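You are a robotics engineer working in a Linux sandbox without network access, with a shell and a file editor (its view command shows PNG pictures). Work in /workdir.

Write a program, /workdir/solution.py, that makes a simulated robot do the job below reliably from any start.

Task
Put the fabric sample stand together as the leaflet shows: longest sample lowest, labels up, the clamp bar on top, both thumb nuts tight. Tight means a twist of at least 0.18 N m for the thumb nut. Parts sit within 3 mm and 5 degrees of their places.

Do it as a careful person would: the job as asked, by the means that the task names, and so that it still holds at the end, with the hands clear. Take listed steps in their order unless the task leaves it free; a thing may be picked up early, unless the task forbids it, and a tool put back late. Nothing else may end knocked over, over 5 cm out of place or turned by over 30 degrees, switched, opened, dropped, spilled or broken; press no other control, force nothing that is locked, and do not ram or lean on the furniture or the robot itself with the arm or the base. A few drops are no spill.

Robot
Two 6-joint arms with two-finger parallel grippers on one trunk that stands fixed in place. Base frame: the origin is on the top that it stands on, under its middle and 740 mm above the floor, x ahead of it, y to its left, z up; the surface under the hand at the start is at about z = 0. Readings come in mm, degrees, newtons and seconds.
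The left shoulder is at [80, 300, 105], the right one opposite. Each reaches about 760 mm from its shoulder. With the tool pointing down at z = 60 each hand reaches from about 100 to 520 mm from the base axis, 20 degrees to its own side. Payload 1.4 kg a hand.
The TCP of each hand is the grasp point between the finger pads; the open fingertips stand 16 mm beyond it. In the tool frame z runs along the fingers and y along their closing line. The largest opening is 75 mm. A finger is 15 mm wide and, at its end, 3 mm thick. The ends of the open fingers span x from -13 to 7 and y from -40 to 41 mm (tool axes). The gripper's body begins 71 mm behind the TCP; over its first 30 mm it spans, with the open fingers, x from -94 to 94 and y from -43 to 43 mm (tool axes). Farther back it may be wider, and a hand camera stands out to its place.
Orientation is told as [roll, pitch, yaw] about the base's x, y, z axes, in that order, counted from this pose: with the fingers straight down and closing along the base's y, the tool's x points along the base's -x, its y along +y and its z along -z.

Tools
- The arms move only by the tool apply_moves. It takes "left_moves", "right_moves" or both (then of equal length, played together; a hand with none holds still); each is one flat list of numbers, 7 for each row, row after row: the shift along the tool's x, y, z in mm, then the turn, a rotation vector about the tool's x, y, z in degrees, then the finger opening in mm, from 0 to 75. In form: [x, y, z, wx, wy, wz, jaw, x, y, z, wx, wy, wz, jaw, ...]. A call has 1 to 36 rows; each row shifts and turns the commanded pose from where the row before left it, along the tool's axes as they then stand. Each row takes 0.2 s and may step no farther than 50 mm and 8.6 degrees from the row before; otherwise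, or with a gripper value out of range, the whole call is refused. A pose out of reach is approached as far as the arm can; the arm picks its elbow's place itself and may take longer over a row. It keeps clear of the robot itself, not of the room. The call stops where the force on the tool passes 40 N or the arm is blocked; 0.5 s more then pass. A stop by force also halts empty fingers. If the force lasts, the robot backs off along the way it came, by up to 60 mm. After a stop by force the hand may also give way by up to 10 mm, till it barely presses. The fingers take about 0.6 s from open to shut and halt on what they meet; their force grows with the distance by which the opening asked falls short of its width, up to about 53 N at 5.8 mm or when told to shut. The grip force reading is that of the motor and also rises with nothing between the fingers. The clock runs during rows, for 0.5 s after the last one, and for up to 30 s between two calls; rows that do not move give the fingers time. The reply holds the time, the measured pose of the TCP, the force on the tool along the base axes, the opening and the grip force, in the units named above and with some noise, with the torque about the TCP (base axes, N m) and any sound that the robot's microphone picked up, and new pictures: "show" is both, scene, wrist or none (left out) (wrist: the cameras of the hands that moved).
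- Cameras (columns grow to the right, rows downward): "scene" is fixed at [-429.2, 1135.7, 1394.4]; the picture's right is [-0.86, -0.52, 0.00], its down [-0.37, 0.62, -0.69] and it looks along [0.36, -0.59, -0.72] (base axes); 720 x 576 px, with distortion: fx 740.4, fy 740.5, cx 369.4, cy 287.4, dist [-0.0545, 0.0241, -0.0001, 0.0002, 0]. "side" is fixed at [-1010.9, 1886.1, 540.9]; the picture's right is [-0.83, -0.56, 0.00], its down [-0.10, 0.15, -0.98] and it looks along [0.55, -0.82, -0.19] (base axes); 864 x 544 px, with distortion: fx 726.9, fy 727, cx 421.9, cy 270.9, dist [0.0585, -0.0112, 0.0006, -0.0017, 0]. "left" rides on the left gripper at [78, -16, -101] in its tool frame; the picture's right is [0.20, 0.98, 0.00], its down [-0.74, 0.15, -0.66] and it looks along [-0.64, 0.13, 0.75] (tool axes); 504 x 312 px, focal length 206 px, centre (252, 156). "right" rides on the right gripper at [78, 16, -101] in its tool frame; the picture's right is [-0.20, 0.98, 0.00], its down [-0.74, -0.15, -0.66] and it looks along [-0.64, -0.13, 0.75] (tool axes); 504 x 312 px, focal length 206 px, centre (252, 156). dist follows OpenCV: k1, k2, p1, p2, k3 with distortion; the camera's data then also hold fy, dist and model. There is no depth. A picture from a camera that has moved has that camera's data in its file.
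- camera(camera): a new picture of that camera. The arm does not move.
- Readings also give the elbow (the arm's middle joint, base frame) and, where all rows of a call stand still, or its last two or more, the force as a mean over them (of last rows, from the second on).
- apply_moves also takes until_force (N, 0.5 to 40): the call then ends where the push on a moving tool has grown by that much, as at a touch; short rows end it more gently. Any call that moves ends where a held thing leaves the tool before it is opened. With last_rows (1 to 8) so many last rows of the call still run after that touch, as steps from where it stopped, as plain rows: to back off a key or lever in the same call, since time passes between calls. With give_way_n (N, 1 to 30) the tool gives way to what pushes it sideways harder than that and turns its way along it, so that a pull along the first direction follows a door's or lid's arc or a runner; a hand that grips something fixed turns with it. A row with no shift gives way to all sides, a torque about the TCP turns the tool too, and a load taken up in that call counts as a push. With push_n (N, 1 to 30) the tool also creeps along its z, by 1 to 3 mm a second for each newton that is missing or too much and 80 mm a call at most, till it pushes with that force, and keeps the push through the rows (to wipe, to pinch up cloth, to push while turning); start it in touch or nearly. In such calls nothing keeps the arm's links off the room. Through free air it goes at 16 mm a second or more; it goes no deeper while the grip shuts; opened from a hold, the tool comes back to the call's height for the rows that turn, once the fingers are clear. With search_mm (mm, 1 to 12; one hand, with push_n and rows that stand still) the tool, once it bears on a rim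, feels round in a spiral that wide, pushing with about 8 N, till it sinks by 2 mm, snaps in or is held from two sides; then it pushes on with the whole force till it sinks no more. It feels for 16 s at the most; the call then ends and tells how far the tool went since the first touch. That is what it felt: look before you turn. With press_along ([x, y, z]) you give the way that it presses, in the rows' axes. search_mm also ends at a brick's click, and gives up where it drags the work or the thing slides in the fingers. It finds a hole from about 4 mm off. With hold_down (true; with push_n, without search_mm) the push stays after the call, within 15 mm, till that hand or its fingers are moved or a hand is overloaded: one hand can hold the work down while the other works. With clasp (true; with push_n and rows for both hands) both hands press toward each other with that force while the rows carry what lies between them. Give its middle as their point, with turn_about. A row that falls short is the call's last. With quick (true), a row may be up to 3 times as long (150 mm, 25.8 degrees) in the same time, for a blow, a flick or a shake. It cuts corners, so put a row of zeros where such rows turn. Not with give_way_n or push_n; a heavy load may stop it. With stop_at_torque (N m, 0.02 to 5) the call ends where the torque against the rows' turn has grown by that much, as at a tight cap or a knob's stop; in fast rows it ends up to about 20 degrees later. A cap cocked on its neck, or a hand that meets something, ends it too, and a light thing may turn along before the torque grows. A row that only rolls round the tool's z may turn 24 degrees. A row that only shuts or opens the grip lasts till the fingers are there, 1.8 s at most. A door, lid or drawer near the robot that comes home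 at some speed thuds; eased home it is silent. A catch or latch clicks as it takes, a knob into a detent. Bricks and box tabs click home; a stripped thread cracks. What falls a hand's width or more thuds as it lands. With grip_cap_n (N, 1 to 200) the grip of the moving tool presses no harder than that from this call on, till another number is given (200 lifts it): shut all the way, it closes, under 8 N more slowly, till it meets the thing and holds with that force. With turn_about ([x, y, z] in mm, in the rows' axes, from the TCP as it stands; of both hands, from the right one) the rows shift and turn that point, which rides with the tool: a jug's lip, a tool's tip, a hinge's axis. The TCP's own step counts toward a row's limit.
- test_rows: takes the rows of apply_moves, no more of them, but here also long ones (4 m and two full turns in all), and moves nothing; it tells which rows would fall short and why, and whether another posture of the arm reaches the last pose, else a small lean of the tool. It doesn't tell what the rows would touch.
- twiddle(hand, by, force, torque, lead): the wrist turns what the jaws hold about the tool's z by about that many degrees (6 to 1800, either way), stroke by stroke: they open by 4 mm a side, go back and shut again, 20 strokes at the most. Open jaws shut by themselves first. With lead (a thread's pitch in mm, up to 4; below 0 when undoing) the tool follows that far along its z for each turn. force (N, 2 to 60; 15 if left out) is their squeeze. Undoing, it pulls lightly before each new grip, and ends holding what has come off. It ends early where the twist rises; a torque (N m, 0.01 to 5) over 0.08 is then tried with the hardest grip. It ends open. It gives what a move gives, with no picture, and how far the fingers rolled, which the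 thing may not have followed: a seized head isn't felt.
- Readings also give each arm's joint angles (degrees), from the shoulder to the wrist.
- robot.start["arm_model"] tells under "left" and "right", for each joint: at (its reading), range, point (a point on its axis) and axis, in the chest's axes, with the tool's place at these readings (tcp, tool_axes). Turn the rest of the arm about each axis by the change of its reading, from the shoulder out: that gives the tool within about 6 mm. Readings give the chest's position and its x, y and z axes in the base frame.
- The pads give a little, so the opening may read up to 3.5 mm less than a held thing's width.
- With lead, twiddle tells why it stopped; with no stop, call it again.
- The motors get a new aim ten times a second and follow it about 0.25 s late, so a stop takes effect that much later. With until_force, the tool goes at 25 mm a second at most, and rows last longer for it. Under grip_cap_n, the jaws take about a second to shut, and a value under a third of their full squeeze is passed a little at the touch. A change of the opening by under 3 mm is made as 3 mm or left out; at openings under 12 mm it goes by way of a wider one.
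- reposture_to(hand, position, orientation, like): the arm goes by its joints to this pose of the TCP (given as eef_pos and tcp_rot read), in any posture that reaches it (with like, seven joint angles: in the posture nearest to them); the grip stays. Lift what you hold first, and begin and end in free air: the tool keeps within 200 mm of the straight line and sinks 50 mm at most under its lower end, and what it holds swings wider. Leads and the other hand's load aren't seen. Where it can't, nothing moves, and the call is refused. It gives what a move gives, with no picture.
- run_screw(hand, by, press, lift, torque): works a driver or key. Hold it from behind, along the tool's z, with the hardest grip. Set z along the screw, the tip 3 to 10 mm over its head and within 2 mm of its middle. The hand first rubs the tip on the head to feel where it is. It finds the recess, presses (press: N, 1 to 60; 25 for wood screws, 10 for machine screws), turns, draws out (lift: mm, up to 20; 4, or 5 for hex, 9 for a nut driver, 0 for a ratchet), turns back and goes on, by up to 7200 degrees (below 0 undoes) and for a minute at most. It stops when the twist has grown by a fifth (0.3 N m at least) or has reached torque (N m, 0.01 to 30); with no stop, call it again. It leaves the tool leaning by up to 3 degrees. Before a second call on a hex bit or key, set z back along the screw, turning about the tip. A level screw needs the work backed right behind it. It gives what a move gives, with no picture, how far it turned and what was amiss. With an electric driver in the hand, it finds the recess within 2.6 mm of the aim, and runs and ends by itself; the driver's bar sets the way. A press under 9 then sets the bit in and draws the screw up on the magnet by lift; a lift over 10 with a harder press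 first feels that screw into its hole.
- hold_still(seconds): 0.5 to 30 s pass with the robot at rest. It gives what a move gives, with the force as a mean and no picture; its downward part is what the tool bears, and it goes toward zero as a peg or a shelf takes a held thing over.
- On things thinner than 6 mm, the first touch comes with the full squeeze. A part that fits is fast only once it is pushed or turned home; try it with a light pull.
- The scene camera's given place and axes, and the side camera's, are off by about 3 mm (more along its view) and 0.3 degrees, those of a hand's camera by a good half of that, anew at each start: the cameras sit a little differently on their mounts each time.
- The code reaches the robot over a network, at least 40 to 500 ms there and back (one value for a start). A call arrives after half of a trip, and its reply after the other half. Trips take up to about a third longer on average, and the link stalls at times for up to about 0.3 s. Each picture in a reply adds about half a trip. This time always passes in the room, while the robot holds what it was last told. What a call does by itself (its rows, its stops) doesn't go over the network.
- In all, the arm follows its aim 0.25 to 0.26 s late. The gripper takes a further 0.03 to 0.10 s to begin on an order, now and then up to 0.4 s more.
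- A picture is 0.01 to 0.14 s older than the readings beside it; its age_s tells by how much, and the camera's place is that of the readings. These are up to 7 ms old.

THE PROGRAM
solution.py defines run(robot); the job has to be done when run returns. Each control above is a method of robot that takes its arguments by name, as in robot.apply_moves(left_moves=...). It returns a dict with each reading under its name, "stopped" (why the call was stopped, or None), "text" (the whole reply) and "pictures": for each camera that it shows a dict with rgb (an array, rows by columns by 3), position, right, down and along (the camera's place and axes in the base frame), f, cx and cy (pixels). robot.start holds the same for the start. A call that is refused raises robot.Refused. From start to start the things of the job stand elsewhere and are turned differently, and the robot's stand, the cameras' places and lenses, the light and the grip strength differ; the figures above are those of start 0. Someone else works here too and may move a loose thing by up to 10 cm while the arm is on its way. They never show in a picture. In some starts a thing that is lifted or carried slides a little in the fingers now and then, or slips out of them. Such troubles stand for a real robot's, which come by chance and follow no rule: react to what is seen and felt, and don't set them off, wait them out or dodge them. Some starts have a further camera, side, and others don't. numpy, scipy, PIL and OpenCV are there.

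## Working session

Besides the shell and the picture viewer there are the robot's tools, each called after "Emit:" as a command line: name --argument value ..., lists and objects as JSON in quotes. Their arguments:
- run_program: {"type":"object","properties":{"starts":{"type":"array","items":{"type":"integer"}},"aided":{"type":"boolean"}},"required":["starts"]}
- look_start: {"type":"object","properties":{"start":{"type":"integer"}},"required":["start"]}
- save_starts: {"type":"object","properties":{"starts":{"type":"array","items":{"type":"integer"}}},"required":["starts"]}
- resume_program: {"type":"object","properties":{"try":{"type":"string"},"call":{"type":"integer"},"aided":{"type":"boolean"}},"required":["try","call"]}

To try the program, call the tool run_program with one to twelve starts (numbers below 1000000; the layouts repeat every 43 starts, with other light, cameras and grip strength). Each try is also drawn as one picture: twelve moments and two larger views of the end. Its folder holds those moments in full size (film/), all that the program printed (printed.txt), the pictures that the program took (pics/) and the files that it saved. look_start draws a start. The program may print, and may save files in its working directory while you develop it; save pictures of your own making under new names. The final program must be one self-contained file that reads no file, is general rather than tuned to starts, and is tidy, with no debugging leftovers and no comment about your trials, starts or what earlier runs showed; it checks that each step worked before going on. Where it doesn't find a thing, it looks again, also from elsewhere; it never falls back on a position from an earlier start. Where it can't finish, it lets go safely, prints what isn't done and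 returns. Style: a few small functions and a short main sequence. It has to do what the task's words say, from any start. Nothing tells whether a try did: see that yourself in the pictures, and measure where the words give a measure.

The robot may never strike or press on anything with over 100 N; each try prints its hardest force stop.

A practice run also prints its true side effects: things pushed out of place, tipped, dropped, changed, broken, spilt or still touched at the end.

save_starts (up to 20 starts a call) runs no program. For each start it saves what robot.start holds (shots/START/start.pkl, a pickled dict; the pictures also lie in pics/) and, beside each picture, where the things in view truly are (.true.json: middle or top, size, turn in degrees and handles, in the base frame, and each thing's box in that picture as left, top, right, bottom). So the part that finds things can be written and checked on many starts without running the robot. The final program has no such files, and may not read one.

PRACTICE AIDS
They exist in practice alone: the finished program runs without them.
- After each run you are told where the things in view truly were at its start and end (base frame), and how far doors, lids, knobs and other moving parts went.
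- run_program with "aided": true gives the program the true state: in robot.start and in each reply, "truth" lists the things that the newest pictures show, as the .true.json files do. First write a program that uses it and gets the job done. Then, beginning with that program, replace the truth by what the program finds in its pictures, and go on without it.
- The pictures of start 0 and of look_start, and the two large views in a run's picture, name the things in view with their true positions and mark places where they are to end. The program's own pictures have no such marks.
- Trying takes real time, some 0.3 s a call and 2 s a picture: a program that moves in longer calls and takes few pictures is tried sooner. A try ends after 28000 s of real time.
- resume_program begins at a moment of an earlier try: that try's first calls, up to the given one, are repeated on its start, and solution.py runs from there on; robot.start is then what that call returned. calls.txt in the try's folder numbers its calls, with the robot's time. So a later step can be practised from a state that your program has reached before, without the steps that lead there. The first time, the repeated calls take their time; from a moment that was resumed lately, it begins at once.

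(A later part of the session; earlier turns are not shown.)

View /workdir/v/m.png

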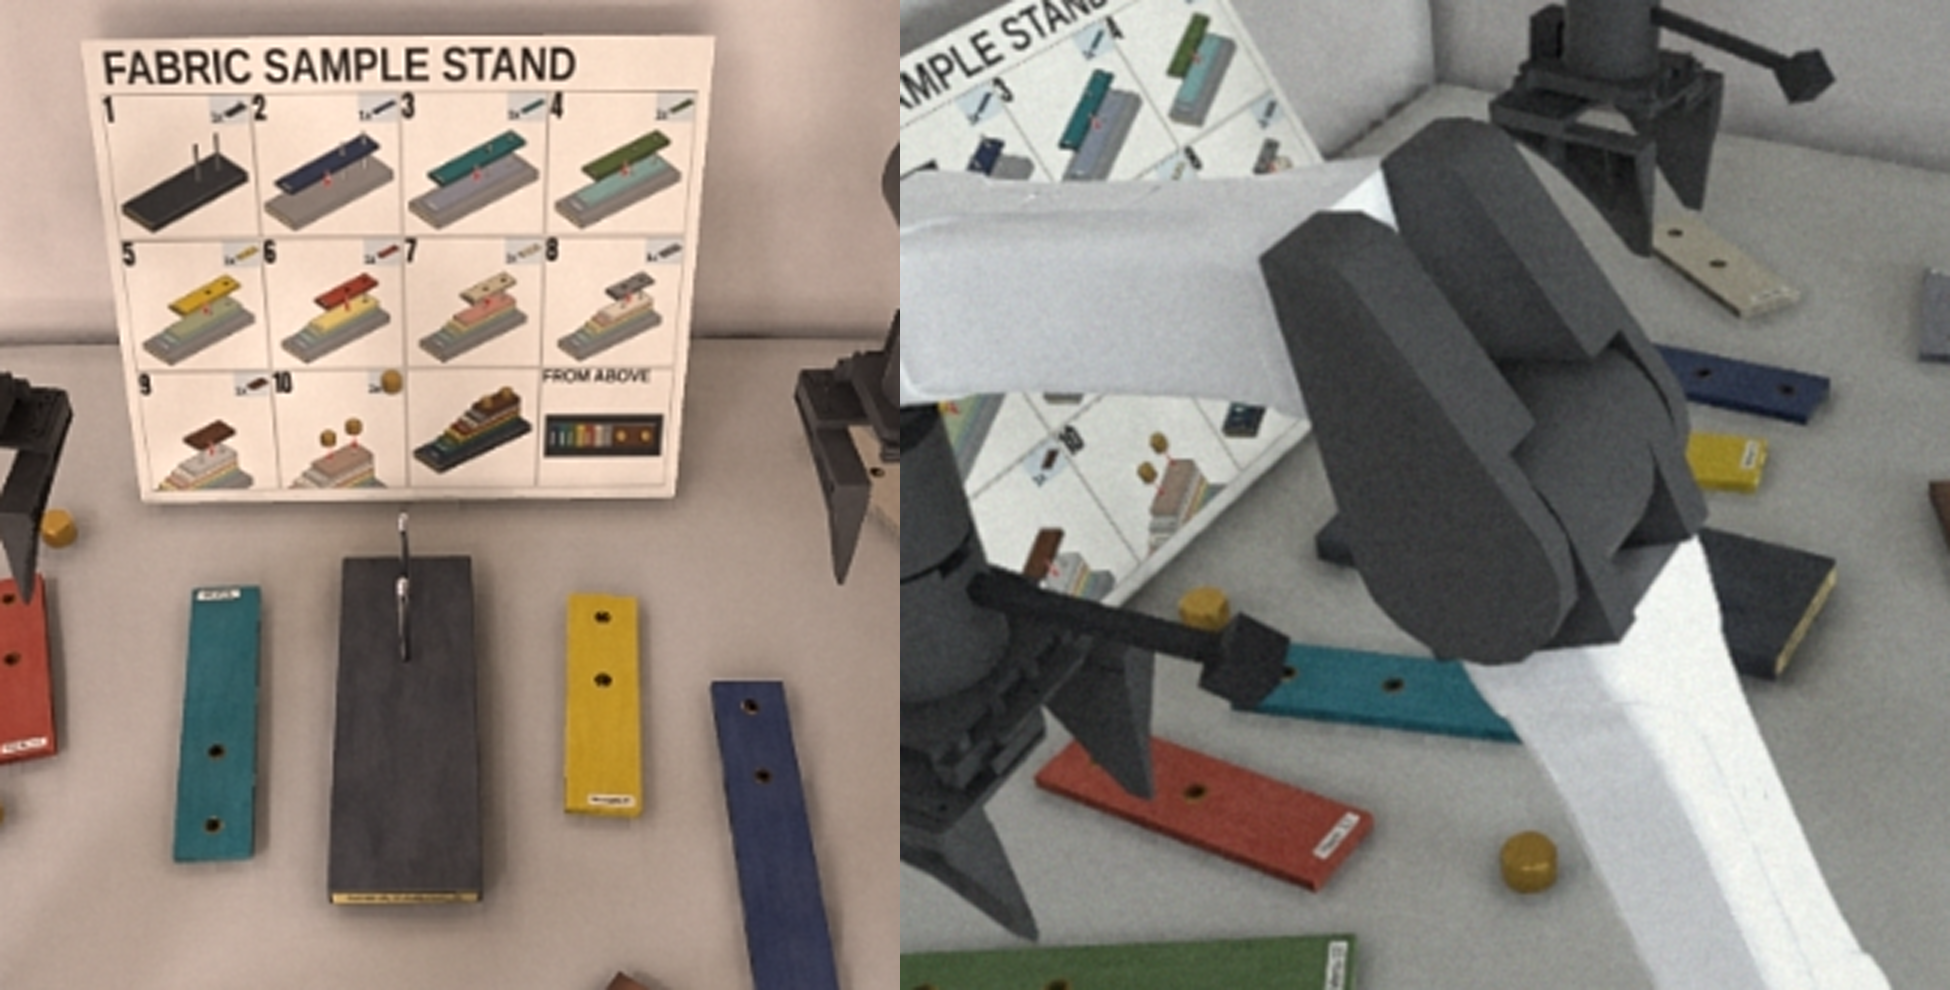

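```bash
cd /workdir; cat > kin.py <<'E'
import numpy as np
from scipy.spatial.transform import Rotation as Rot
DOWN=np.diag([-1.,1.,-1.])
def rv(v): return Rot.from_rotvec(np.radians(v)).as_matrix()
def logr(R): return np.degrees(Rot.from_matrix(R).as_rotvec())
def rpy2R(rpy): return Rot.from_euler('xyz',rpy,degrees=True).as_matrix()@DOWN
def R2rpy(R): return Rot.from_matrix(R@DOWN).as_euler('xyz',degrees=True)
def pose(p,R):
    T=np.eye(4);T[:3,:3]=R;T[:3,3]=p;return T
def fk(m,q,chest=(0,0,105.1)):
    T=np.eye(4)
    for a,p,ax,qq in zip(m['at'],m['point'],m['axis'],q):
        ax=np.array(ax,float)
        if not ax.any(): continue
        R=rv(ax/np.linalg.norm(ax)*(qq-a)); p=np.array(p)
        T=T@pose(p-R@p,R)
    T=T@pose(m['tcp'],np.array(m['tool_axes']).T)
    T[:3,3]+=chest
    return T
E
python3 - <<'E'
import pickle,numpy as np
from kin import *
np.set_printoptions(precision=2,suppress=True,linewidth=150)
m0=pickle.load(open('shots/0/start.pkl','rb'))['arm_model']
for s in (0,1,5,14,18,34):
    d=pickle.load(open(f'shots/{s}/start.pkl','rb'))
    for h in('left','right'):
        m=d['arm_model'][h]
        T=fk(m0[h],m['at'])
        print(s,h,m['at'],T[:3,3],d[h+'_eef_pos'],R2rpy(T[:3,:3]),d[h+'_tcp_rot'])
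        P=np.array(m['point']);A=np.array(m['axis']);R=np.array(m['tool_axes']).T
        print('    L1',np.linalg.norm(P[3]-P[1]),'L2',np.linalg.norm(P[4]-P[3]),'roll pt in tool',R.T@(P[6]-m['tcp']),'yaw pt',R.T@(P[5]-m['tcp']),'pitch pt',R.T@(P[4]-m['tcp']))
        c=d['pictures'][h]; Rr=rpy2R(d[h+'_tcp_rot'])
        print('    cam',Rr.T@(c['position']-d[h+'_eef_pos']),Rr.T@c['right'],Rr.T@c['along'])
E
```

```text
0 left [0.55, 24.99, 0.0, 73.46, 81.69, 89.37, 0.69] [398.1 294.4 127.6] [398.0, 294.5, 127.5] [-0.63  0.14  0.14] [-0.6, 0.1, 0.1]
    L1 264.003693155986 L2 252.29894966091317 roll pt in tool [ -43.98   -0.05 -131.01] yaw pt [ -83.49   -0.54 -166.31] pitch pt [ -44.     -0.85 -240.31]
    cam [  77.2   -16.52 -100.6 ] [ 0.2   0.98 -0.  ] [-0.64  0.13  0.75]
0 right [0.57, 25.18, 0.0, 73.71, 81.57, 89.39, 0.75] [ 397.7 -294.3  125.6] [397.7, -294.2, 125.6] [ 0.6   0.46 -0.18] [0.6, 0.5, -0.2]
    L1 264.0710131763803 L2 252.22192608891083 roll pt in tool [ -44.06    0.02 -130.96] yaw pt [ -83.48    0.51 -166.28] pitch pt [ -43.99    0.77 -240.26]
    cam [  77.83   15.98 -100.36] [-0.2   0.98 -0.  ] [-0.64 -0.13  0.75]
1 left [0.53, 24.73, 0.0, 76.36, 79.24, 89.37, 0.76] [397.03 294.47 116.66] [397.0, 294.4, 116.7] [-0.63  0.33  0.23] [-0.6, 0.3, 0.2]
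    L1 263.9946969164343 L2 252.2875343729848 roll pt in tool [ -44.05   -0.01 -130.96] yaw pt [ -83.54   -0.55 -166.29] pitch pt [ -44.02   -0.9  -240.26]
    cam [  78.18  -15.88 -100.43] [ 0.2   0.98 -0.  ] [-0.64  0.13  0.75]
1 right [0.57, 25.39, 0.0, 73.54, 81.48, 89.43, 0.76] [ 398.8  -294.4   124.97] [398.8, -294.5, 124.7] [ 0.56  0.41 -0.19] [0.6, 0.4, -0.2]
    L1 264.0036552777253 L2 252.2134611792162 roll pt in tool [ -43.96    0.03 -131.02] yaw pt [ -83.51    0.5  -166.31] pitch pt [ -43.98    0.8  -240.32]
    cam [  77.56   16.39 -100.59] [-0.2   0.98 -0.  ] [-0.64 -0.13  0.75]
5 left [0.62, 24.82, 0.0, 78.04, 77.35, 89.27, 0.84] [398.14 293.58 108.6 ] [398.0, 293.7, 108.5] [-0.73  0.22  0.22] [-0.7, 0.2, 0.2]
    L1 263.9815145043304 L2 252.24616944564292 roll pt in tool [ -43.98   -0.03 -130.99] yaw pt [ -83.44   -0.54 -166.24] pitch pt [ -43.95   -0.92 -240.29]
    cam [  78.11  -16.65 -100.23] [ 0.21  0.98 -0.  ] [-0.64  0.14  0.76]
5 right [0.62, 25.28, 0.0, 73.69, 81.54, 89.46, 0.69] [ 397.93 -294.25  125.09] [397.9, -294.2, 124.7] [ 0.53  0.51 -0.07] [0.5, 0.5, -0.1]
    L1 264.0136738883045 L2 252.19871133691385 roll pt in tool [ -44.01   -0.03 -131.01] yaw pt [ -83.5     0.45 -166.27] pitch pt [ -44.02    0.69 -240.31]
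    cam [  77.51   16.24 -100.59] [-0.2   0.98 -0.  ] [-0.64 -0.13  0.76]
14 left [0.6, 24.44, 0.0, 77.81, 77.86, 89.38, 0.74] [396.92 294.11 111.94] [396.9, 294.1, 111.9] [-0.62  0.11  0.14] [-0.6, 0.1, 0.1]
    L1 264.04211785243655 L2 252.3007927058494 roll pt in tool [ -43.92   -0.03 -131.  ] yaw pt [ -83.44   -0.51 -166.28] pitch pt [ -43.98   -0.93 -240.29]
    cam [  77.8   -15.51 -100.21] [ 0.2   0.98 -0.  ] [-0.64  0.13  0.75]
14 right [-53.86, 2.99, 0.0, 101.72, 75.94, 90.55, -53.25] [ 181.74 -529.26  125.01] [181.9, -529.3, 124.9] [ 0.18  0.83 -0.6 ] [0.2, 0.8, -0.6]
    L1 264.057777768427 L2 252.29500589587576 roll pt in tool [ -43.92    0.   -130.95] yaw pt [ -67.65  -31.63 -166.3 ] pitch pt [ -43.46   -0.34 -240.26]
    cam [  77.78   15.85 -100.57] [-0.2   0.98 -0.  ] [-0.64 -0.13  0.75]
18 left [0.68, 3.98, 0.0, 99.15, 77.23, 89.39, 0.8] [305.03 294.72 131.27] [305.1, 294.6, 131.3] [-0.61  0.36  0.12] [-0.6, 0.4, 0.1]
    L1 264.0350166171146 L2 252.23338399188953 roll pt in tool [ -43.97    0.03 -130.99] yaw pt [ -83.54   -0.53 -166.24] pitch pt [ -43.97   -0.82 -240.29]
    cam [  78.03  -15.32 -100.3 ] [ 0.2   0.98 -0.  ] [-0.64  0.13  0.75]
18 right [0.55, 25.43, 0.0, 73.6, 81.75, 89.47, 0.89] [ 397.46 -294.54  124.75] [397.4, -294.6, 124.6] [ 0.51  0.78 -0.34] [0.5, 0.8, -0.3]
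    L1 264.0890380155905 L2 252.17075563990363 roll pt in tool [ -44.      0.06 -131.03] yaw pt [ -83.52    0.62 -166.27] pitch pt [ -44.      0.77 -240.34]
    cam [  77.69   15.88 -100.39] [-0.2   0.98 -0.  ] [-0.64 -0.13  0.75]
34 left [0.65, 3.89, 0.0, 101.5, 74.51, 89.31, 0.74] [306.46 294.65 120.99] [306.5, 294.6, 120.8] [-0.69 -0.09  0.09] [-0.7, -0.1, 0.1]
    L1 264.0075945877315 L2 252.21550309209778 roll pt in tool [ -44.03    0.05 -131.03] yaw pt [ -83.49   -0.53 -166.26] pitch pt [ -44.01   -0.87 -240.33]
    cam [  77.85  -15.59 -100.65] [0.2  0.98 0.  ] [-0.64  0.13  0.75]
34 right [-54.42, 2.92, 0.0, 101.95, 75.8, 90.52, -53.78] [ 179.31 -530.46  124.31] [179.5, -530.5, 124.3] [ 0.23  0.81 -0.63] [0.2, 0.8, -0.6]
    L1 264.04041357337707 L2 252.21203381282183 roll pt in tool [ -43.95   -0.07 -130.94] yaw pt [ -67.31  -31.87 -166.3 ] pitch pt [ -43.41   -0.42 -240.25]
    cam [  77.68   15.95 -100.27] [-0.2   0.98  0.  ] [-0.64 -0.13  0.75]
```

```bash
cd /workdir; cat >> kin.py <<'E'
BASE={'left':np.array([60.,300.]),'right':np.array([60.,-300.])}
def ik(hand,T):
    """[azimuth, shoulder, elbow bend, wrist pitch, wrist yaw, roll], stretch"""
    R=T[:3,:3]; w=T[:3,3]+R@(-44,0,-166.3)
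    d=w[:2]-BASE[hand]; az=np.degrees(np.arctan2(d[1],d[0]))
    pitch,side,roll=Rot.from_matrix(rv([0,0,-az])@R@DOWN).as_euler('YXZ',degrees=True)
    r=np.hypot(*d)-20+74*np.sin(np.radians(pitch)); z=w[2]-105.1+74*np.cos(np.radians(pitch))
    D=np.hypot(r,z)
    c=(D*D-264**2-252.24**2)/(2*264*252.24)
    bend=np.arccos(np.clip(c,-1,1))
    sh=np.degrees(np.arctan2(r,z)-np.arctan2(252.24*np.sin(bend),264+252.24*np.cos(bend)))
    el=np.degrees(bend)+13.77
    return np.array([az,sh,el,pitch+180-sh-el,side,roll]),D
def tool(p,yaw=0,lean=0,side=0):
    return pose(p,rv([0,0,yaw])@rv([0,-lean,0])@rv([side,0,0])@DOWN)
E
cat > dev.py <<'E'
import numpy as np,pickle
from kin import *
np.set_printoptions(precision=2,suppress=True,linewidth=170)
class Arm:
    def __init__(s,robot,hand,log):
        s.r=robot;s.h=hand;s.last=robot.start;s.cmd=s.meas();s.jaw=s.last[hand+'_width'];s.log=log
    def meas(s): return pose(s.last[s.h+'_eef_pos'],rpy2R(s.last[s.h+'_tcp_rot']))
    def rows(s,poses,jaw=None):
        out=[];c=s.cmd
        if jaw is not None: s.jaw=jaw
        for T in poses:
            D=np.linalg.inv(c)@T
            out+=[*D[:3,3],*logr(D[:3,:3]),s.jaw];c=T
        return [float(x) for x in out]
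    def play(s,poses,jaw=None,tag='',**kw):
        s.last=s.r.apply_moves(**{s.h+'_moves':s.rows(poses,jaw)},**kw)
        s.cmd=poses[-1]
        s.note(tag); return s.last
    def note(s,tag):
        m=s.meas();L=s.last
        s.log.append(dict(tag=tag,hand=s.h,cmd=s.cmd.copy(),reply=dict(L)))
        print(f"{tag:10s} t={L['clock']:.1f} cmd",s.cmd[:3,3],'err',m[:3,3]-s.cmd[:3,3],logr(m[:3,:3]@s.cmd[:3,:3].T),'F',L[s.h+'_ft_force'],'w',L[s.h+'_width'],L[s.h+'_finger_force'],L['stopped'] or '')
    def line(s,T,step=40,turn=8,A=None):
        A=s.cmd if A is None else A
        w=logr(T[:3,:3]@A[:3,:3].T);d=T[:3,3]-A[:3,3]
        n=int(max(1,np.ceil(np.linalg.norm(d)/step),np.ceil(np.linalg.norm(w)/turn)))
        return [pose(A[:3,3]+d*k/n,rv(w*k/n)@A[:3,:3]) for k in range(1,n+1)]
    def go(s,T,jaw=None,step=40,turn=8,rest=1,**kw):
        return s.play(s.line(T,step,turn)+[T]*rest,jaw,**kw)
    def pic(s,tag='',cam=None):
        s.last=s.r.camera(camera=cam or s.h); s.note(tag); return s.last
def shift(T,d):
    T=T.copy();T[:3,3]+=d;return T
E
cat > solution.py <<'E'
import sys; sys.path.insert(0,'/workdir')
from dev import *
import os
def run(robot):
    log=[]
    print(os.getcwd(), [a for a in dir(robot) if not a.startswith('_')])
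    print(robot.start.get('truth'))
    L=Arm(robot,'left',log);R=Arm(robot,'right',log)
    L.play([L.cmd]*3,tag='still')
    print(L.last['text']); print(L.last.keys())
    L.play([L.cmd]*3,tag='still')
    R.play([R.cmd]*3,tag='still')
    L.go(tool([300,300,200]),tag='up',show='both')
    print(L.last['text'])
    L.play([L.cmd]*3,tag='still')
    L.go(tool([350,20,180],0,10),tag='foot',show='wrist')
    L.go(tool([400,20,130],0,15),tag='foot',show='wrist')
    T=L.cmd
    for ax in range(3):
        for k in [2,4,6,8,10,8,6,4,2,0,-2,-4,-6,0]:
            L.go(shift(T,np.eye(3)[ax]*k),tag=f'ax{ax} {k}')
    L.go(tool([420,20,115],0,20),tag='foot',show='both')
    r=robot.test_rows(left_moves=L.rows([tool([470,20,115],0,0)]))
    print(r)
    L.go(tool([350,150,180],0,0),tag='back',show='wrist')
    L.go(tool([250,300,250],0,0),tag='back',show='wrist')
    R.go(tool([330,-241,100],0,0),tag='navy',show='wrist')
    R.go(tool([380,-241,40],0,10),tag='navy',show='wrist')
    R.go(tool([330,-241,200],0,-20),tag='navy',show='wrist')
    R.go(tool([250,-200,250],45,-10),tag='navy',show='both')
    pickle.dump(log,open('log.pkl','wb'))
E
```

```text
(no output)
```

Emit:
run_program --starts '[0]' --aided true

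```text
start 0: the program ran to its end; ended at 64 s after 57 calls; force stops 0; side effects: none; picture: runs/004_start0/film.png
truly, at the start (base frame, mm): fabric sample middle [326.0, -241.0, 4.0], turned -90.0 degrees; fabric sample middle [351.0, 142.0, 4.0], turned -87.0 degrees; fabric sample middle [382.0, 447.0, 4.0], turned 46.0 degrees; fabric sample middle [361.0, -112.0, 4.0], turned -113.0 degrees; fabric sample middle [425.0, 258.0, 4.0], turned -91.0 degrees; fabric sample middle [448.0, -393.0, 4.0], turned -140.0 degrees; fabric sample middle [239.0, -382.0, 4.0], turned 53.0 degrees; clamp bar middle [121.0, -56.0, 5.0], turned 132.0 degrees; thumb nut middle [84.0, 121.0, 9.0], turned -24.0 degrees; thumb nut middle [500.0, -70.0, 9.0], turned -24.0 degrees; sample stand foot middle [365.0, 20.0, 49.0], turned -90.0 degrees; sample stand leaflet middle [662.0, 22.0, 133.0], turned -90.0 degrees
truly, at the end (base frame, mm): fabric sample middle [326.0, -241.0, 4.0], turned -90.0 degrees; fabric sample middle [351.0, 142.0, 4.0], turned -87.0 degrees; fabric sample middle [382.0, 447.0, 4.0], turned 46.0 degrees; fabric sample middle [361.0, -112.0, 4.0], turned -113.0 degrees; fabric sample middle [425.0, 258.0, 4.0], turned -91.0 degrees; fabric sample middle [448.0, -393.0, 4.0], turned -140.0 degrees; fabric sample middle [239.0, -382.0, 4.0], turned 53.0 degrees; clamp bar middle [121.0, -56.0, 5.0], turned 132.0 degrees; thumb nut middle [84.0, 121.0, 9.0], turned -24.0 degrees; thumb nut middle [500.0, -70.0, 9.0], turned -24.0 degrees; sample stand foot middle [365.0, 20.0, 49.0], turned -90.0 degrees; sample stand leaflet middle [662.0, 22.0, 133.0], turned -90.0 degrees
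ear posture reaches the last pose from here; it does with the tool turned by [0.0, -30.0, 0.0] degrees about the base axes)', 'truth': [{'name': 'fabric sample', 'centre': [326.0, -241.0, 4.0], 'size': [50.0, 250.0, 8.0], 'yaw': -90.0, 'tilt': 0, 'foot_top_z': [0.0, 8.0]}, {'name': 'fabric sample', 'centre': [351.0, 142.0, 4.0], 'size': [50.0, 229.0, 8.0], 'yaw': -87.0, 'tilt': 0, 'foot_top_z': [0.0, 8.0]}, {'name': 'fabric sample', 'centre': [382.0, 447.0, 4.0], 'size': [50.0, 208.0, 8.0], 'yaw': 46.0, 'tilt': 0, 'foot_top_z': [0.0, 8.0]}, {'name': 'fabric sample', 'centre': [361.0, -112.0, 4.0], 'size': [50.0, 187.0, 8.0], 'yaw': -113.0, 'tilt': 0, 'foot_top_z': [0.0, 8.0]}, {'name': 'fabric sample', 'centre': [425.0, 258.0, 4.0], 'size': [50.0, 166.0, 8.0], 'yaw': -91.0, 'tilt': 0, 'foot_top_z': [0.0, 8.0]}, {'name': 'fabric sample', 'centre': [448.0, -393.0, 4.0], 'size': [50.0, 145.0, 8.0], 'yaw': -140.0, 'tilt': 0, 'foot_top_z': [0.0, 8.0]}, {'name': 'fabric sample', 'centre': [239.0, -382.0, 4.0], 'size': [50.0, 124.0, 8.0], 'yaw': 53.0, 'tilt': 0, 'foot_top_z': [0.0, 8.0]}, {'name': 'clamp bar', 'centre': [121.0, -56.0, 5.0], 'size': [50.0, 102.0, 10.0], 'yaw': 132.0, 'tilt': 0, 'foot_top_z': [0.0, 10.0]}, {'name': 'thumb nut', 'centre': [84.0, 121.0, 9.0], 'size': [27.0, 27.0, 17.0], 'yaw': -24.0, 'tilt': 0, 'foot_top_z': [0.0, 17.0]}, {'name': 'thumb nut', 'centre': [500.0, -70.0, 9.0], 'size': [27.0, 27.0, 17.0], 'yaw': -24.0, 'tilt': 0, 'foot_top_z': [0.0, 17.0]}, {'name': 'sample stand foot', 'centre': [365.0, 20.0, 49.0], 'size': [96.0, 280.0, 98.0], 'yaw': -90.0, 'tilt': 0, 'foot_top_z': [0.0, 98.0]}, {'name': 'sample stand leaflet', 'centre': [662.0, 22.0, 133.0], 'size': [420.0, 193.0, 265.0], 'yaw': -90.0, 'tilt': 0, 'foot_top_z': [0.0, 265.0]}], 'pictures':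 {}}
back       t=56.5 cmd [350. 150. 180.] err [ 33.   17.8 -32.3] [ 0.  -0.6  0.6] F [2.5, 0.1, 0.4] w 75.0 0.0 
back       t=57.4 cmd [250. 300. 250.] err [ 127.  -126.9  -99. ] [ 0.  -0.2  0.2] F [2.3, -1.2, 0.3] w 75.0 0.1 
navy       t=58.9 cmd [ 330. -241.  100.] err [-0.7 -0.2 -2.7] [0.49 1.4  0.49] F [1.0, 0.4, 0.7] w 75.0 0.1 
navy       t=60.2 cmd [ 380. -241.   40.] err [-2.1  2.5  4.9] [ 0.79 -0.   -0.06] F [-0.7, 0.6, 0.0] w 75.0 0.0 
navy       t=61.6 cmd [ 330. -241.  200.] err [ 20.9  -2.  -65.7] [ -0.39 -13.8    0.09] F [-2.3, 0.4, -0.5] w 75.0 0.1 
navy       t=63.8 cmd [ 250. -200.  250.] err [ 11.7   0.5 -83.5] [  0.6  -11.65  -1.14] F [0.2, -0.1, 0.6] w 75.0 0.0
```

```bash
cd /workdir; ls runs/004_start0 runs/004_start0/pics; cut -c1-420 runs/004_start0/printed.txt | sed -n '1p;3,200p' | grep -v "joint angles\|elbow\|chest\|right_"; head -5 runs/004_start0/calls.txt
```

```text
runs/004_start0:
calls.txt
film
film.png
log.pkl
pics
printed.txt
solution.py

runs/004_start0/pics:
000_left.json
000_left.png
000_right.json
000_right.png
000_scene.json
000_scene.png
000_side.json
000_side.png
004_left.json
004_left.png
004_scene.json
004_scene.png
006_left.json
006_left.png
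007_left.json
007_left.png
059_left.json
059_left.png
059_scene.json
059_scene.png
061_left.json
061_left.png
062_left.json
062_left.png
063_right.json
063_right.png
064_right.json
064_right.png
066_right.json
066_right.png
067_right.json
067_right.png
067_scene.json
067_scene.png
/workdir/runs/004_start0 ['Refused', 'start']
still      t=1.2 cmd [398.  294.5 127.5] err [ 0.  -0.3  0. ] [0. 0. 0.] F [0.3, 0.0, -0.6] w 75.0 0.1 
clock: 1.2
left_eef_pos: [398.0, 294.2, 127.5]
left_tcp_rot: [-0.6, 0.1, 0.1]
left_ft_force: [0.3, 0.0, -0.6]
left_mean force: [0.07, -0.08, -0.09]
left_moment: [-0.01, 0.03, 0.01]
left_width: 75.0
left_finger_force: 0.1
left joints allow a turn about the tool's z of: [120.0, -120.0]
still      t=2.5 cmd [398.  294.5 127.5] err [ 0.  -0.3  0. ] [0. 0. 0.] F [-0.2, 0.3, -0.9] w 75.0 0.0 
still      t=3.7 cmd [ 397.7 -294.2  125.6] err [0.1 0.3 0. ] [-0.  -0.1  0.1] F [1.3, 0.5, 1.0] w 75.0 0.0 
up         t=4.9 cmd [300. 300. 200.] err [ 40.3  -5.7 -26.1] [-0.6  -1.1  -0.01] F [2.6, -0.1, 1.0] w 75.0 0.0 
clock: 4.9
left_eef_pos: [340.3, 294.3, 173.9]
left_tcp_rot: [-0.6, -1.1, 0.0]
left_ft_force: [2.6, -0.1, 1.0]
left_moment: [-0.03, -0.02, 0.01]
left_width: 75.0
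left_finger_force: 0.0
left hand out of reach, approached as far as the arm can: row 3 (row 3: joint 4 at its end (1 is at the shoulder); short by 11.0 mm and 0.0 degrees)
left joints allow a turn about the tool's z of: [120.0, -120.0]
still      t=6.4 cmd [300. 300. 200.] err [ 38.5  -5.6 -26.9] [-0.6 -0.6 -0. ] F [2.2, 0.8, 1.1] w 75.0 0.2 
foot       t=8.6 cmd [350.  20. 180.] err [ 29.2  15.8 -21.8] [-1.67  0.11 -0.99] F [-1.5, 1.8, -1.4] w 75.0 0.1 
foot       t=9.9 cmd [400.  20. 130.] err [ 23.3  16.8 -17.6] [-1.07  0.79  0.42] F [1.0, -1.0, 1.0] w 75.0 0.1 
ax0 2      t=11.0 cmd [402.  20. 130.] err [ 23.1  16.2 -18.4] [-1.26  0.49  0.27] F [-1.5, 1.1, 0.0] w 75.0 0.1 
ax0 4      t=12.1 cmd [404.  20. 130.] err [ 21.4  16.3 -20.5] [-1.07  0.6   0.22] F [-2.3, 1.2, -1.6] w 75.0 0.0 
ax0 6      t=13.1 cmd [406.  20. 130.] err [ 23.8  14.5 -20.3] [-1.35  0.19  0.24] F [-2.3, 1.1, -1.3] w 75.0 0.0 
ax0 8      t=14.1 cmd [408.  20. 130.] err [ 24.5  13.7 -19.2] [-1.54 -0.11  0.18] F [-2.4, 1.8, -1.3] w 75.0 0.1 
ax0 10     t=15.1 cmd [410.  20. 130.] err [ 24.5  14.  -19.3] [-1.45 -0.01  0.21] F [-2.2, 1.5, -0.9] w 75.0 0.1 
ax0 8      t=16.2 cmd [408.  20. 130.] err [ 26.4  14.  -19.2] [-1.45 -0.01  0.21] F [-0.9, 0.4, -0.6] w 75.0 0.1 
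ax0 6      t=17.2 cmd [406.  20. 130.] err [ 28.2  13.7 -19.1] [-1.45 -0.11  0.21] F [1.2, -0.6, -0.3] w 75.0 0.0 
ax0 4      t=18.2 cmd [404.  20. 130.] err [ 27.3  15.4 -23.2] [-0.97  0.7   0.25] F [1.5, -2.3, 0.6] w 75.0 0.0 
ax0 2      t=19.3 cmd [402.  20. 130.] err [ 26.5  16.7 -26.9] [-0.49  1.4   0.18] F [2.4, -1.4, 0.8] w 75.0 0.1 
ax0 0      t=20.3 cmd [400.  20. 130.] err [ 26.5  17.2 -30. ] [-0.2   1.8   0.05] F [1.6, -1.0, 0.2] w 75.0 0.2 
ax0 -2     t=21.3 cmd [398.  20. 130.] err [ 27.4  17.5 -32.9] [0.1  2.1  0.02] F [3.0, -2.2, 0.8] w 75.0 0.1 
ax0 -4     t=22.4 cmd [396.  20. 130.] err [ 27.8  18.4 -32.5] [0.1  2.1  0.02] F [2.5, -2.0, 1.5] w 75.0 0.0 
ax0 -6     t=23.4 cmd [394.  20. 130.] err [ 28.   19.  -32.5] [0.1  2.1  0.02] F [2.6, -1.6, 0.7] w 75.0 0.1 
ax0 0      t=24.4 cmd [400.  20. 130.] err [ 22.6  19.5 -32.9] [0.1  2.1  0.12] F [-1.3, 1.1, -0.5] w 75.0 0.1 
ax1 2      t=25.4 cmd [400.  22. 130.] err [ 23.4  18.4 -32.3] [0.09 2.   0.22] F [-0.6, 0.2, -0.5] w 75.0 0.0 
ax1 4      t=26.5 cmd [400.  24. 130.] err [ 23.7  16.7 -32.1] [0.09 2.   0.32] F [0.4, -1.5, 0.7] w 75.0 0.1 
ax1 6      t=27.5 cmd [400.  26. 130.] err [ 24.4  14.9 -32.8] [-0.   1.9  0.3] F [1.4, -2.8, 0.7] w 75.0 0.1 
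ax1 8      t=28.5 cmd [400.  28. 130.] err [ 24.6  14.7 -33.8] [0.19 2.   0.25] F [1.9, -1.6, 0.1] w 75.0 0.0 
ax1 10     t=29.5 cmd [400.  30. 130.] err [ 24.7  14.5 -33.3] [0.09 2.   0.22] F [1.6, -1.5, 1.4] w 75.0 0.1 
ax1 8      t=30.6 cmd [400.  28. 130.] err [ 24.6  16.3 -33.1] [0.09 1.9  0.22] F [1.8, -1.7, 0.6] w 75.0 0.1 
ax1 6      t=31.6 cmd [400.  26. 130.] err [ 24.4  18.  -33.1] [0.09 1.9  0.22] F [-0.7, 0.1, -1.3] w 75.0 0.1 
ax1 4      t=32.6 cmd [400.  24. 130.] err [ 24.1  18.7 -32.5] [-0.   1.8  0.1] F [-1.1, 1.1, -1.7] w 75.0 0.0 
ax1 2      t=33.7 cmd [400.  22. 130.] err [ 24.9  19.7 -31. ] [-0.2   1.5   0.05] F [-0.6, 0.9, -1.3] w 75.0 0.0 
ax1 0      t=34.7 cmd [400.  20. 130.] err [ 27.8  18.9 -25.9] [-0.78  0.7  -0.  ] F [-1.9, 1.4, -1.6] w 75.0 0.0 
ax1 -2     t=35.8 cmd [400.  18. 130.] err [ 27.6  18.7 -23.3] [-0.97  0.4   0.04] F [-1.8, 2.0, -0.5] w 75.0 0.1 
ax1 -4     t=36.8 cmd [400.  16. 130.] err [ 27.7  18.6 -21.1] [-1.26  0.2  -0.03] F [-2.7, 1.5, -2.1] w 75.0 0.1 
ax1 -6     t=37.8 cmd [400.  14. 130.] err [ 27.7  19.7 -20.1] [-1.35 -0.    0.04] F [-3.3, 1.6, -1.7] w 75.0 0.1 
ax1 0      t=38.9 cmd [400.  20. 130.] err [ 28.2  14.5 -19.6] [-1.35 -0.01  0.14] F [0.2, 0.3, -0.1] w 75.0 0.0 
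ax2 2      t=39.9 cmd [400.  20. 132.] err [ 28.4  14.9 -21.6] [-1.35 -0.01  0.14] F [-0.9, -0.6, -0.1] w 75.0 0.0 
ax2 4      t=40.9 cmd [400.  20. 134.] err [ 27.7  15.7 -23.5] [-1.26  0.19  0.17] F [-1.5, 2.0, -0.1] w 75.0 0.1 
ax2 6      t=42.0 cmd [400.  20. 136.] err [ 27.1  15.8 -23.7] [-1.16  0.29  0.19] F [-2.1, 1.5, -0.4] w 75.0 0.0 
ax2 8      t=43.0 cmd [400.  20. 138.] err [ 26.   16.6 -25. ] [-0.97  0.5   0.15] F [-2.8, 1.9, -1.3] w 75.0 0.0 
ax2 10     t=44.1 cmd [400.  20. 140.] err [ 27.1  15.5 -21.7] [-1.35 -0.01  0.14] F [-1.1, 1.1, -1.1] w 75.0 0.0 
ax2 8      t=45.1 cmd [400.  20. 138.] err [ 27.1  15.5 -19.7] [-1.35 -0.01  0.14] F [-1.5, 1.6, -0.4] w 75.0 0.0 
ax2 6      t=46.1 cmd [400.  20. 136.] err [ 27.   15.9 -18.2] [-1.26  0.09  0.16] F [0.2, 0.1, 0.5] w 75.0 0.1 
ax2 4      t=47.2 cmd [400.  20. 134.] err [ 26.4  16.5 -17.3] [-1.16  0.29  0.19] F [1.2, -0.6, 1.2] w 75.0 0.0 
ax2 2      t=48.2 cmd [400.  20. 132.] err [ 26.2  16.5 -18.3] [-1.06  0.4   0.12] F [0.7, -0.8, 0.7] w 75.0 0.1 
ax2 0      t=49.2 cmd [400.  20. 130.] err [ 26.6  16.4 -20. ] [-0.97  0.5   0.25] F [1.3, -2.1, 0.7] w 75.0 0.0 
ax2 -2     t=50.2 cmd [400.  20. 128.] err [ 27.2  16.2 -19. ] [-1.07  0.4   0.22] F [0.7, 0.2, 0.7] w 75.0 0.1 
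ax2 -4     t=51.3 cmd [400.  20. 126.] err [ 26.3  16.4 -21.9] [-0.78  0.8   0.2 ] F [2.0, -1.0, 1.3] w 75.0 0.0 
ax2 -6     t=52.3 cmd [400.  20. 124.] err [ 25.6  17.4 -23.7] [-0.58  1.    0.25] F [0.4, -1.3, 0.7] w 75.0 0.1 
ax2 0      t=53.3 cmd [400.  20. 130.] err [ 25.9  17.2 -29.2] [-0.68  0.9   0.22] F [-0.6, 1.2, -1.4] w 75.0 0.1 
foot       t=54.4 cmd [420.  20. 115.] err [ 23.5  15.2 -26.2] [-0.67  2.    0.17] F [1.5, -1.1, 1.0] w 75.0 0.0 
{'stopped': None, 'text': 'left hand would fall short: row 1 (row 1: joint 4 at its end (1 is at the shoulder); short by 30.0 mm and 12.0 degrees; no clear posture reaches the last pose from here; it does with the tool turned by [0.0, -30.0, 0.0] degrees about the base axes)', 'left hand would fall short': 'row 1 (row 1: joint 4 at its end (1 is at the shoulder); short by 30.0 mm and 12.0 degrees; no clear posture re
back       t=56.5 cmd [350. 150. 180.] err [ 33.   17.8 -32.3] [ 0.  -0.6  0.6] F [2.5, 0.1, 0.4] w 75.0 0.0 
back       t=57.4 cmd [250. 300. 250.] err [ 127.  -126.9  -99. ] [ 0.  -0.2  0.2] F [2.3, -1.2, 0.3] w 75.0 0.1 
navy       t=58.9 cmd [ 330. -241.  100.] err [-0.7 -0.2 -2.7] [0.49 1.4  0.49] F [1.0, 0.4, 0.7] w 75.0 0.1 
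navy       t=60.2 cmd [ 380. -241.   40.] err [-2.1  2.5  4.9] [ 0.79 -0.   -0.06] F [-0.7, 0.6, 0.0] w 75.0 0.0 
navy       t=61.6 cmd [ 330. -241.  200.] err [ 20.9  -2.  -65.7] [ -0.39 -13.8    0.09] F [-2.3, 0.4, -0.5] w 75.0 0.1 
navy       t=63.8 cmd [ 250. -200.  250.] err [ 11.7   0.5 -83.5] [  0.6  -11.65  -1.14] F [0.2, -0.1, 0.6] w 75.0 0.0 
1 1.2 s apply_moves
2 2.5 s apply_moves
3 3.7 s apply_moves
4 4.9 s apply_moves
5 6.4 s apply_moves
```

```bash
cd /workdir; cat > t/mont.py <<'E'
import sys,cv2,numpy as np
# usage: mont.py scale cols files...
sc=float(sys.argv[1]);cols=int(sys.argv[2]);fs=sys.argv[3:]
ims=[]
for f in fs:
    im=cv2.imread(f);im=cv2.resize(im,None,fx=sc,fy=sc,interpolation=cv2.INTER_CUBIC if sc>1 else cv2.INTER_AREA)
    cv2.putText(im,f.split('/')[-1][:-4],(3,16),0,0.55,(0,0,255),2);ims.append(im)
H=max(i.shape[0] for i in ims);W=max(i.shape[1] for i in ims)
ims=[cv2.copyMakeBorder(i,0,H-i.shape[0],0,W-i.shape[1],0) for i in ims]
while len(ims)%cols: ims.append(np.zeros((H,W,3),np.uint8))
cv2.imwrite('/workdir/v/m.png',np.vstack([np.hstack(ims[i:i+cols]) for i in range(0,len(ims),cols)]))
E
cd runs/004_start0/pics; python3 ../../../t/mont.py 1.8 2 006_left.png 007_left.png 059_left.png 063_right.png 064_right.png 067_right.png
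```

```text
(no output)
```

View /workdir/v/m.png

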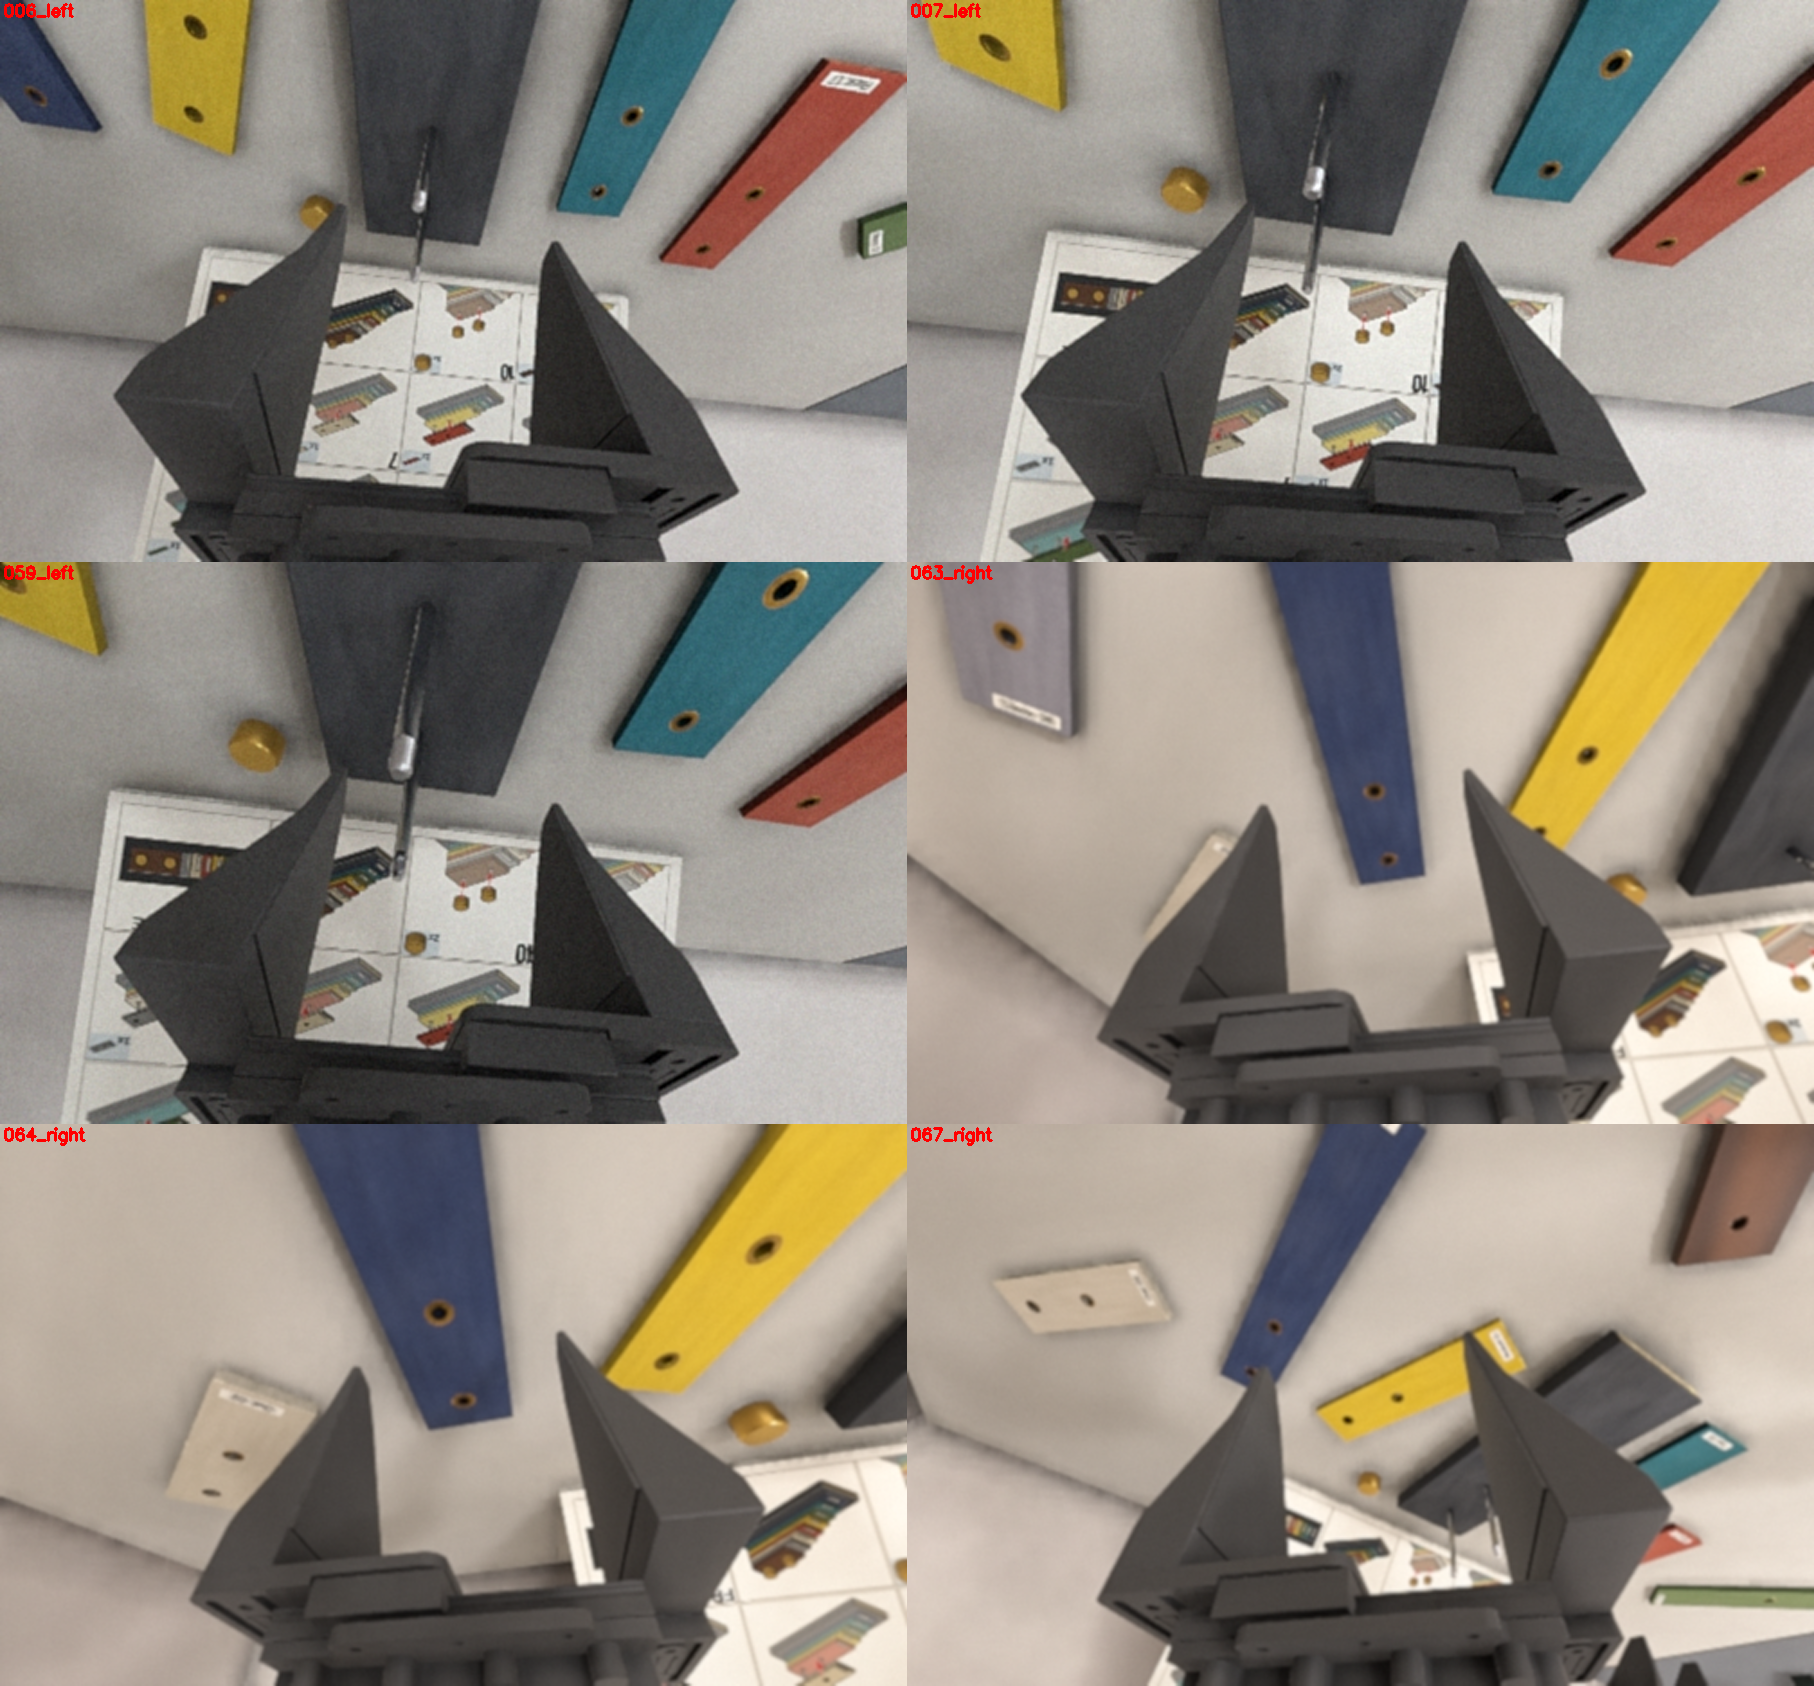

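```bash
cd /workdir; cat >> kin.py <<'E'
def fkq(hand,q):
    az,sh,el,wp,side,roll=q
    a=np.radians([sh,sh+el-13.77,sh+el+wp]); l=np.array([264,252.24,74])
    r=20+l@np.sin(a); z=105.1+l@np.cos(a)
    w=np.array([*(BASE[hand]+r*np.array([np.cos(np.radians(az)),np.sin(np.radians(az))])),z])
    R=rv([0,0,az])@Rot.from_euler('YXZ',[sh+el+wp-180,side,roll],degrees=True).as_matrix()@DOWN
    return pose(w-R@(-44,0,-166.3),R)
def ok(hand,T):
    q,D=ik(hand,T)
    return D<512 and abs(q[3])<86 and abs(q[5])<116 and q[2]<170
E
cat >> dev.py <<'E'
def jpath(arm,q1,step=40,turn=7):
    q0=ik(arm.h,arm.cmd)[0]
    for n in range(1,200):
        P=[fkq(arm.h,q0+(q1-q0)*k/n) for k in range(n+1)]
        if all(np.linalg.norm(b[:3,3]-a[:3,3])<step and np.linalg.norm(logr(b[:3,:3]@a[:3,:3].T))<turn for a,b in zip(P,P[1:])): return P[1:]
def jgo(arm,T,rest=1,step=40,turn=7,**kw):
    assert ok(arm.h,T),ik(arm.h,T)
    P=jpath(arm,ik(arm.h,T)[0],step,turn)+[T]*rest
    while len(P)>36:
        arm.play(P[:30]);P=P[30:]
    return arm.play(P,**kw)
E
cat > solution.py <<'E'
import sys; sys.path.insert(0,'/workdir')
from dev import *
import dev
dev.print=lambda *a,**k:None
def run(robot):
    log=[dict(tag='start',reply=dict(robot.start))]
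    rng=np.random.default_rng(1)
    L=Arm(robot,'left',log);R=Arm(robot,'right',log)
    for A,sg in((L,1),(R,-1)):
        jgo(A,tool([400,sg*290,150],0,15))
        T=tool([365,20,135],0,20)
        jgo(A,T,tag='foot',show='wrist')
        q=ik(A.h,T)[0]
        for j in range(6):
            amp=[1.5,2,2,2,2,2][j]
            for k in [.25,.5,.75,1,.75,.5,.25,0,-.25,-.5,-.75,-1,0]:
                A.play([fkq(A.h,q+np.eye(6)[j]*k*amp)]*2,tag=f'j{j} {k*amp}',**({'show':'wrist'} if abs(k)==1 else {}))
        n=0
        while n<22:
            T=tool([rng.uniform(230,400),sg*rng.uniform(-20,330),rng.uniform(135,190)],rng.uniform(-80,80)-sg*20,rng.uniform(-5,25),rng.uniform(-10,10))
            if not ok(A.h,T): continue
            if min(P[2,3] for P in jpath(A,ik(A.h,T)[0]))<130: continue
            n+=1
            jgo(A,T,tag='rand',show='wrist')
        jgo(A,tool([300,sg*400,150],sg*20,15))
    pickle.dump(log,open('log.pkl','wb'))
    print([l['reply']['stopped'] for l in log if l['reply']['stopped']], [l['reply']['text'][-400:] for l in log if 'out of reach' in l['reply']['text']][:2])
E
```

```text
(no output)
```

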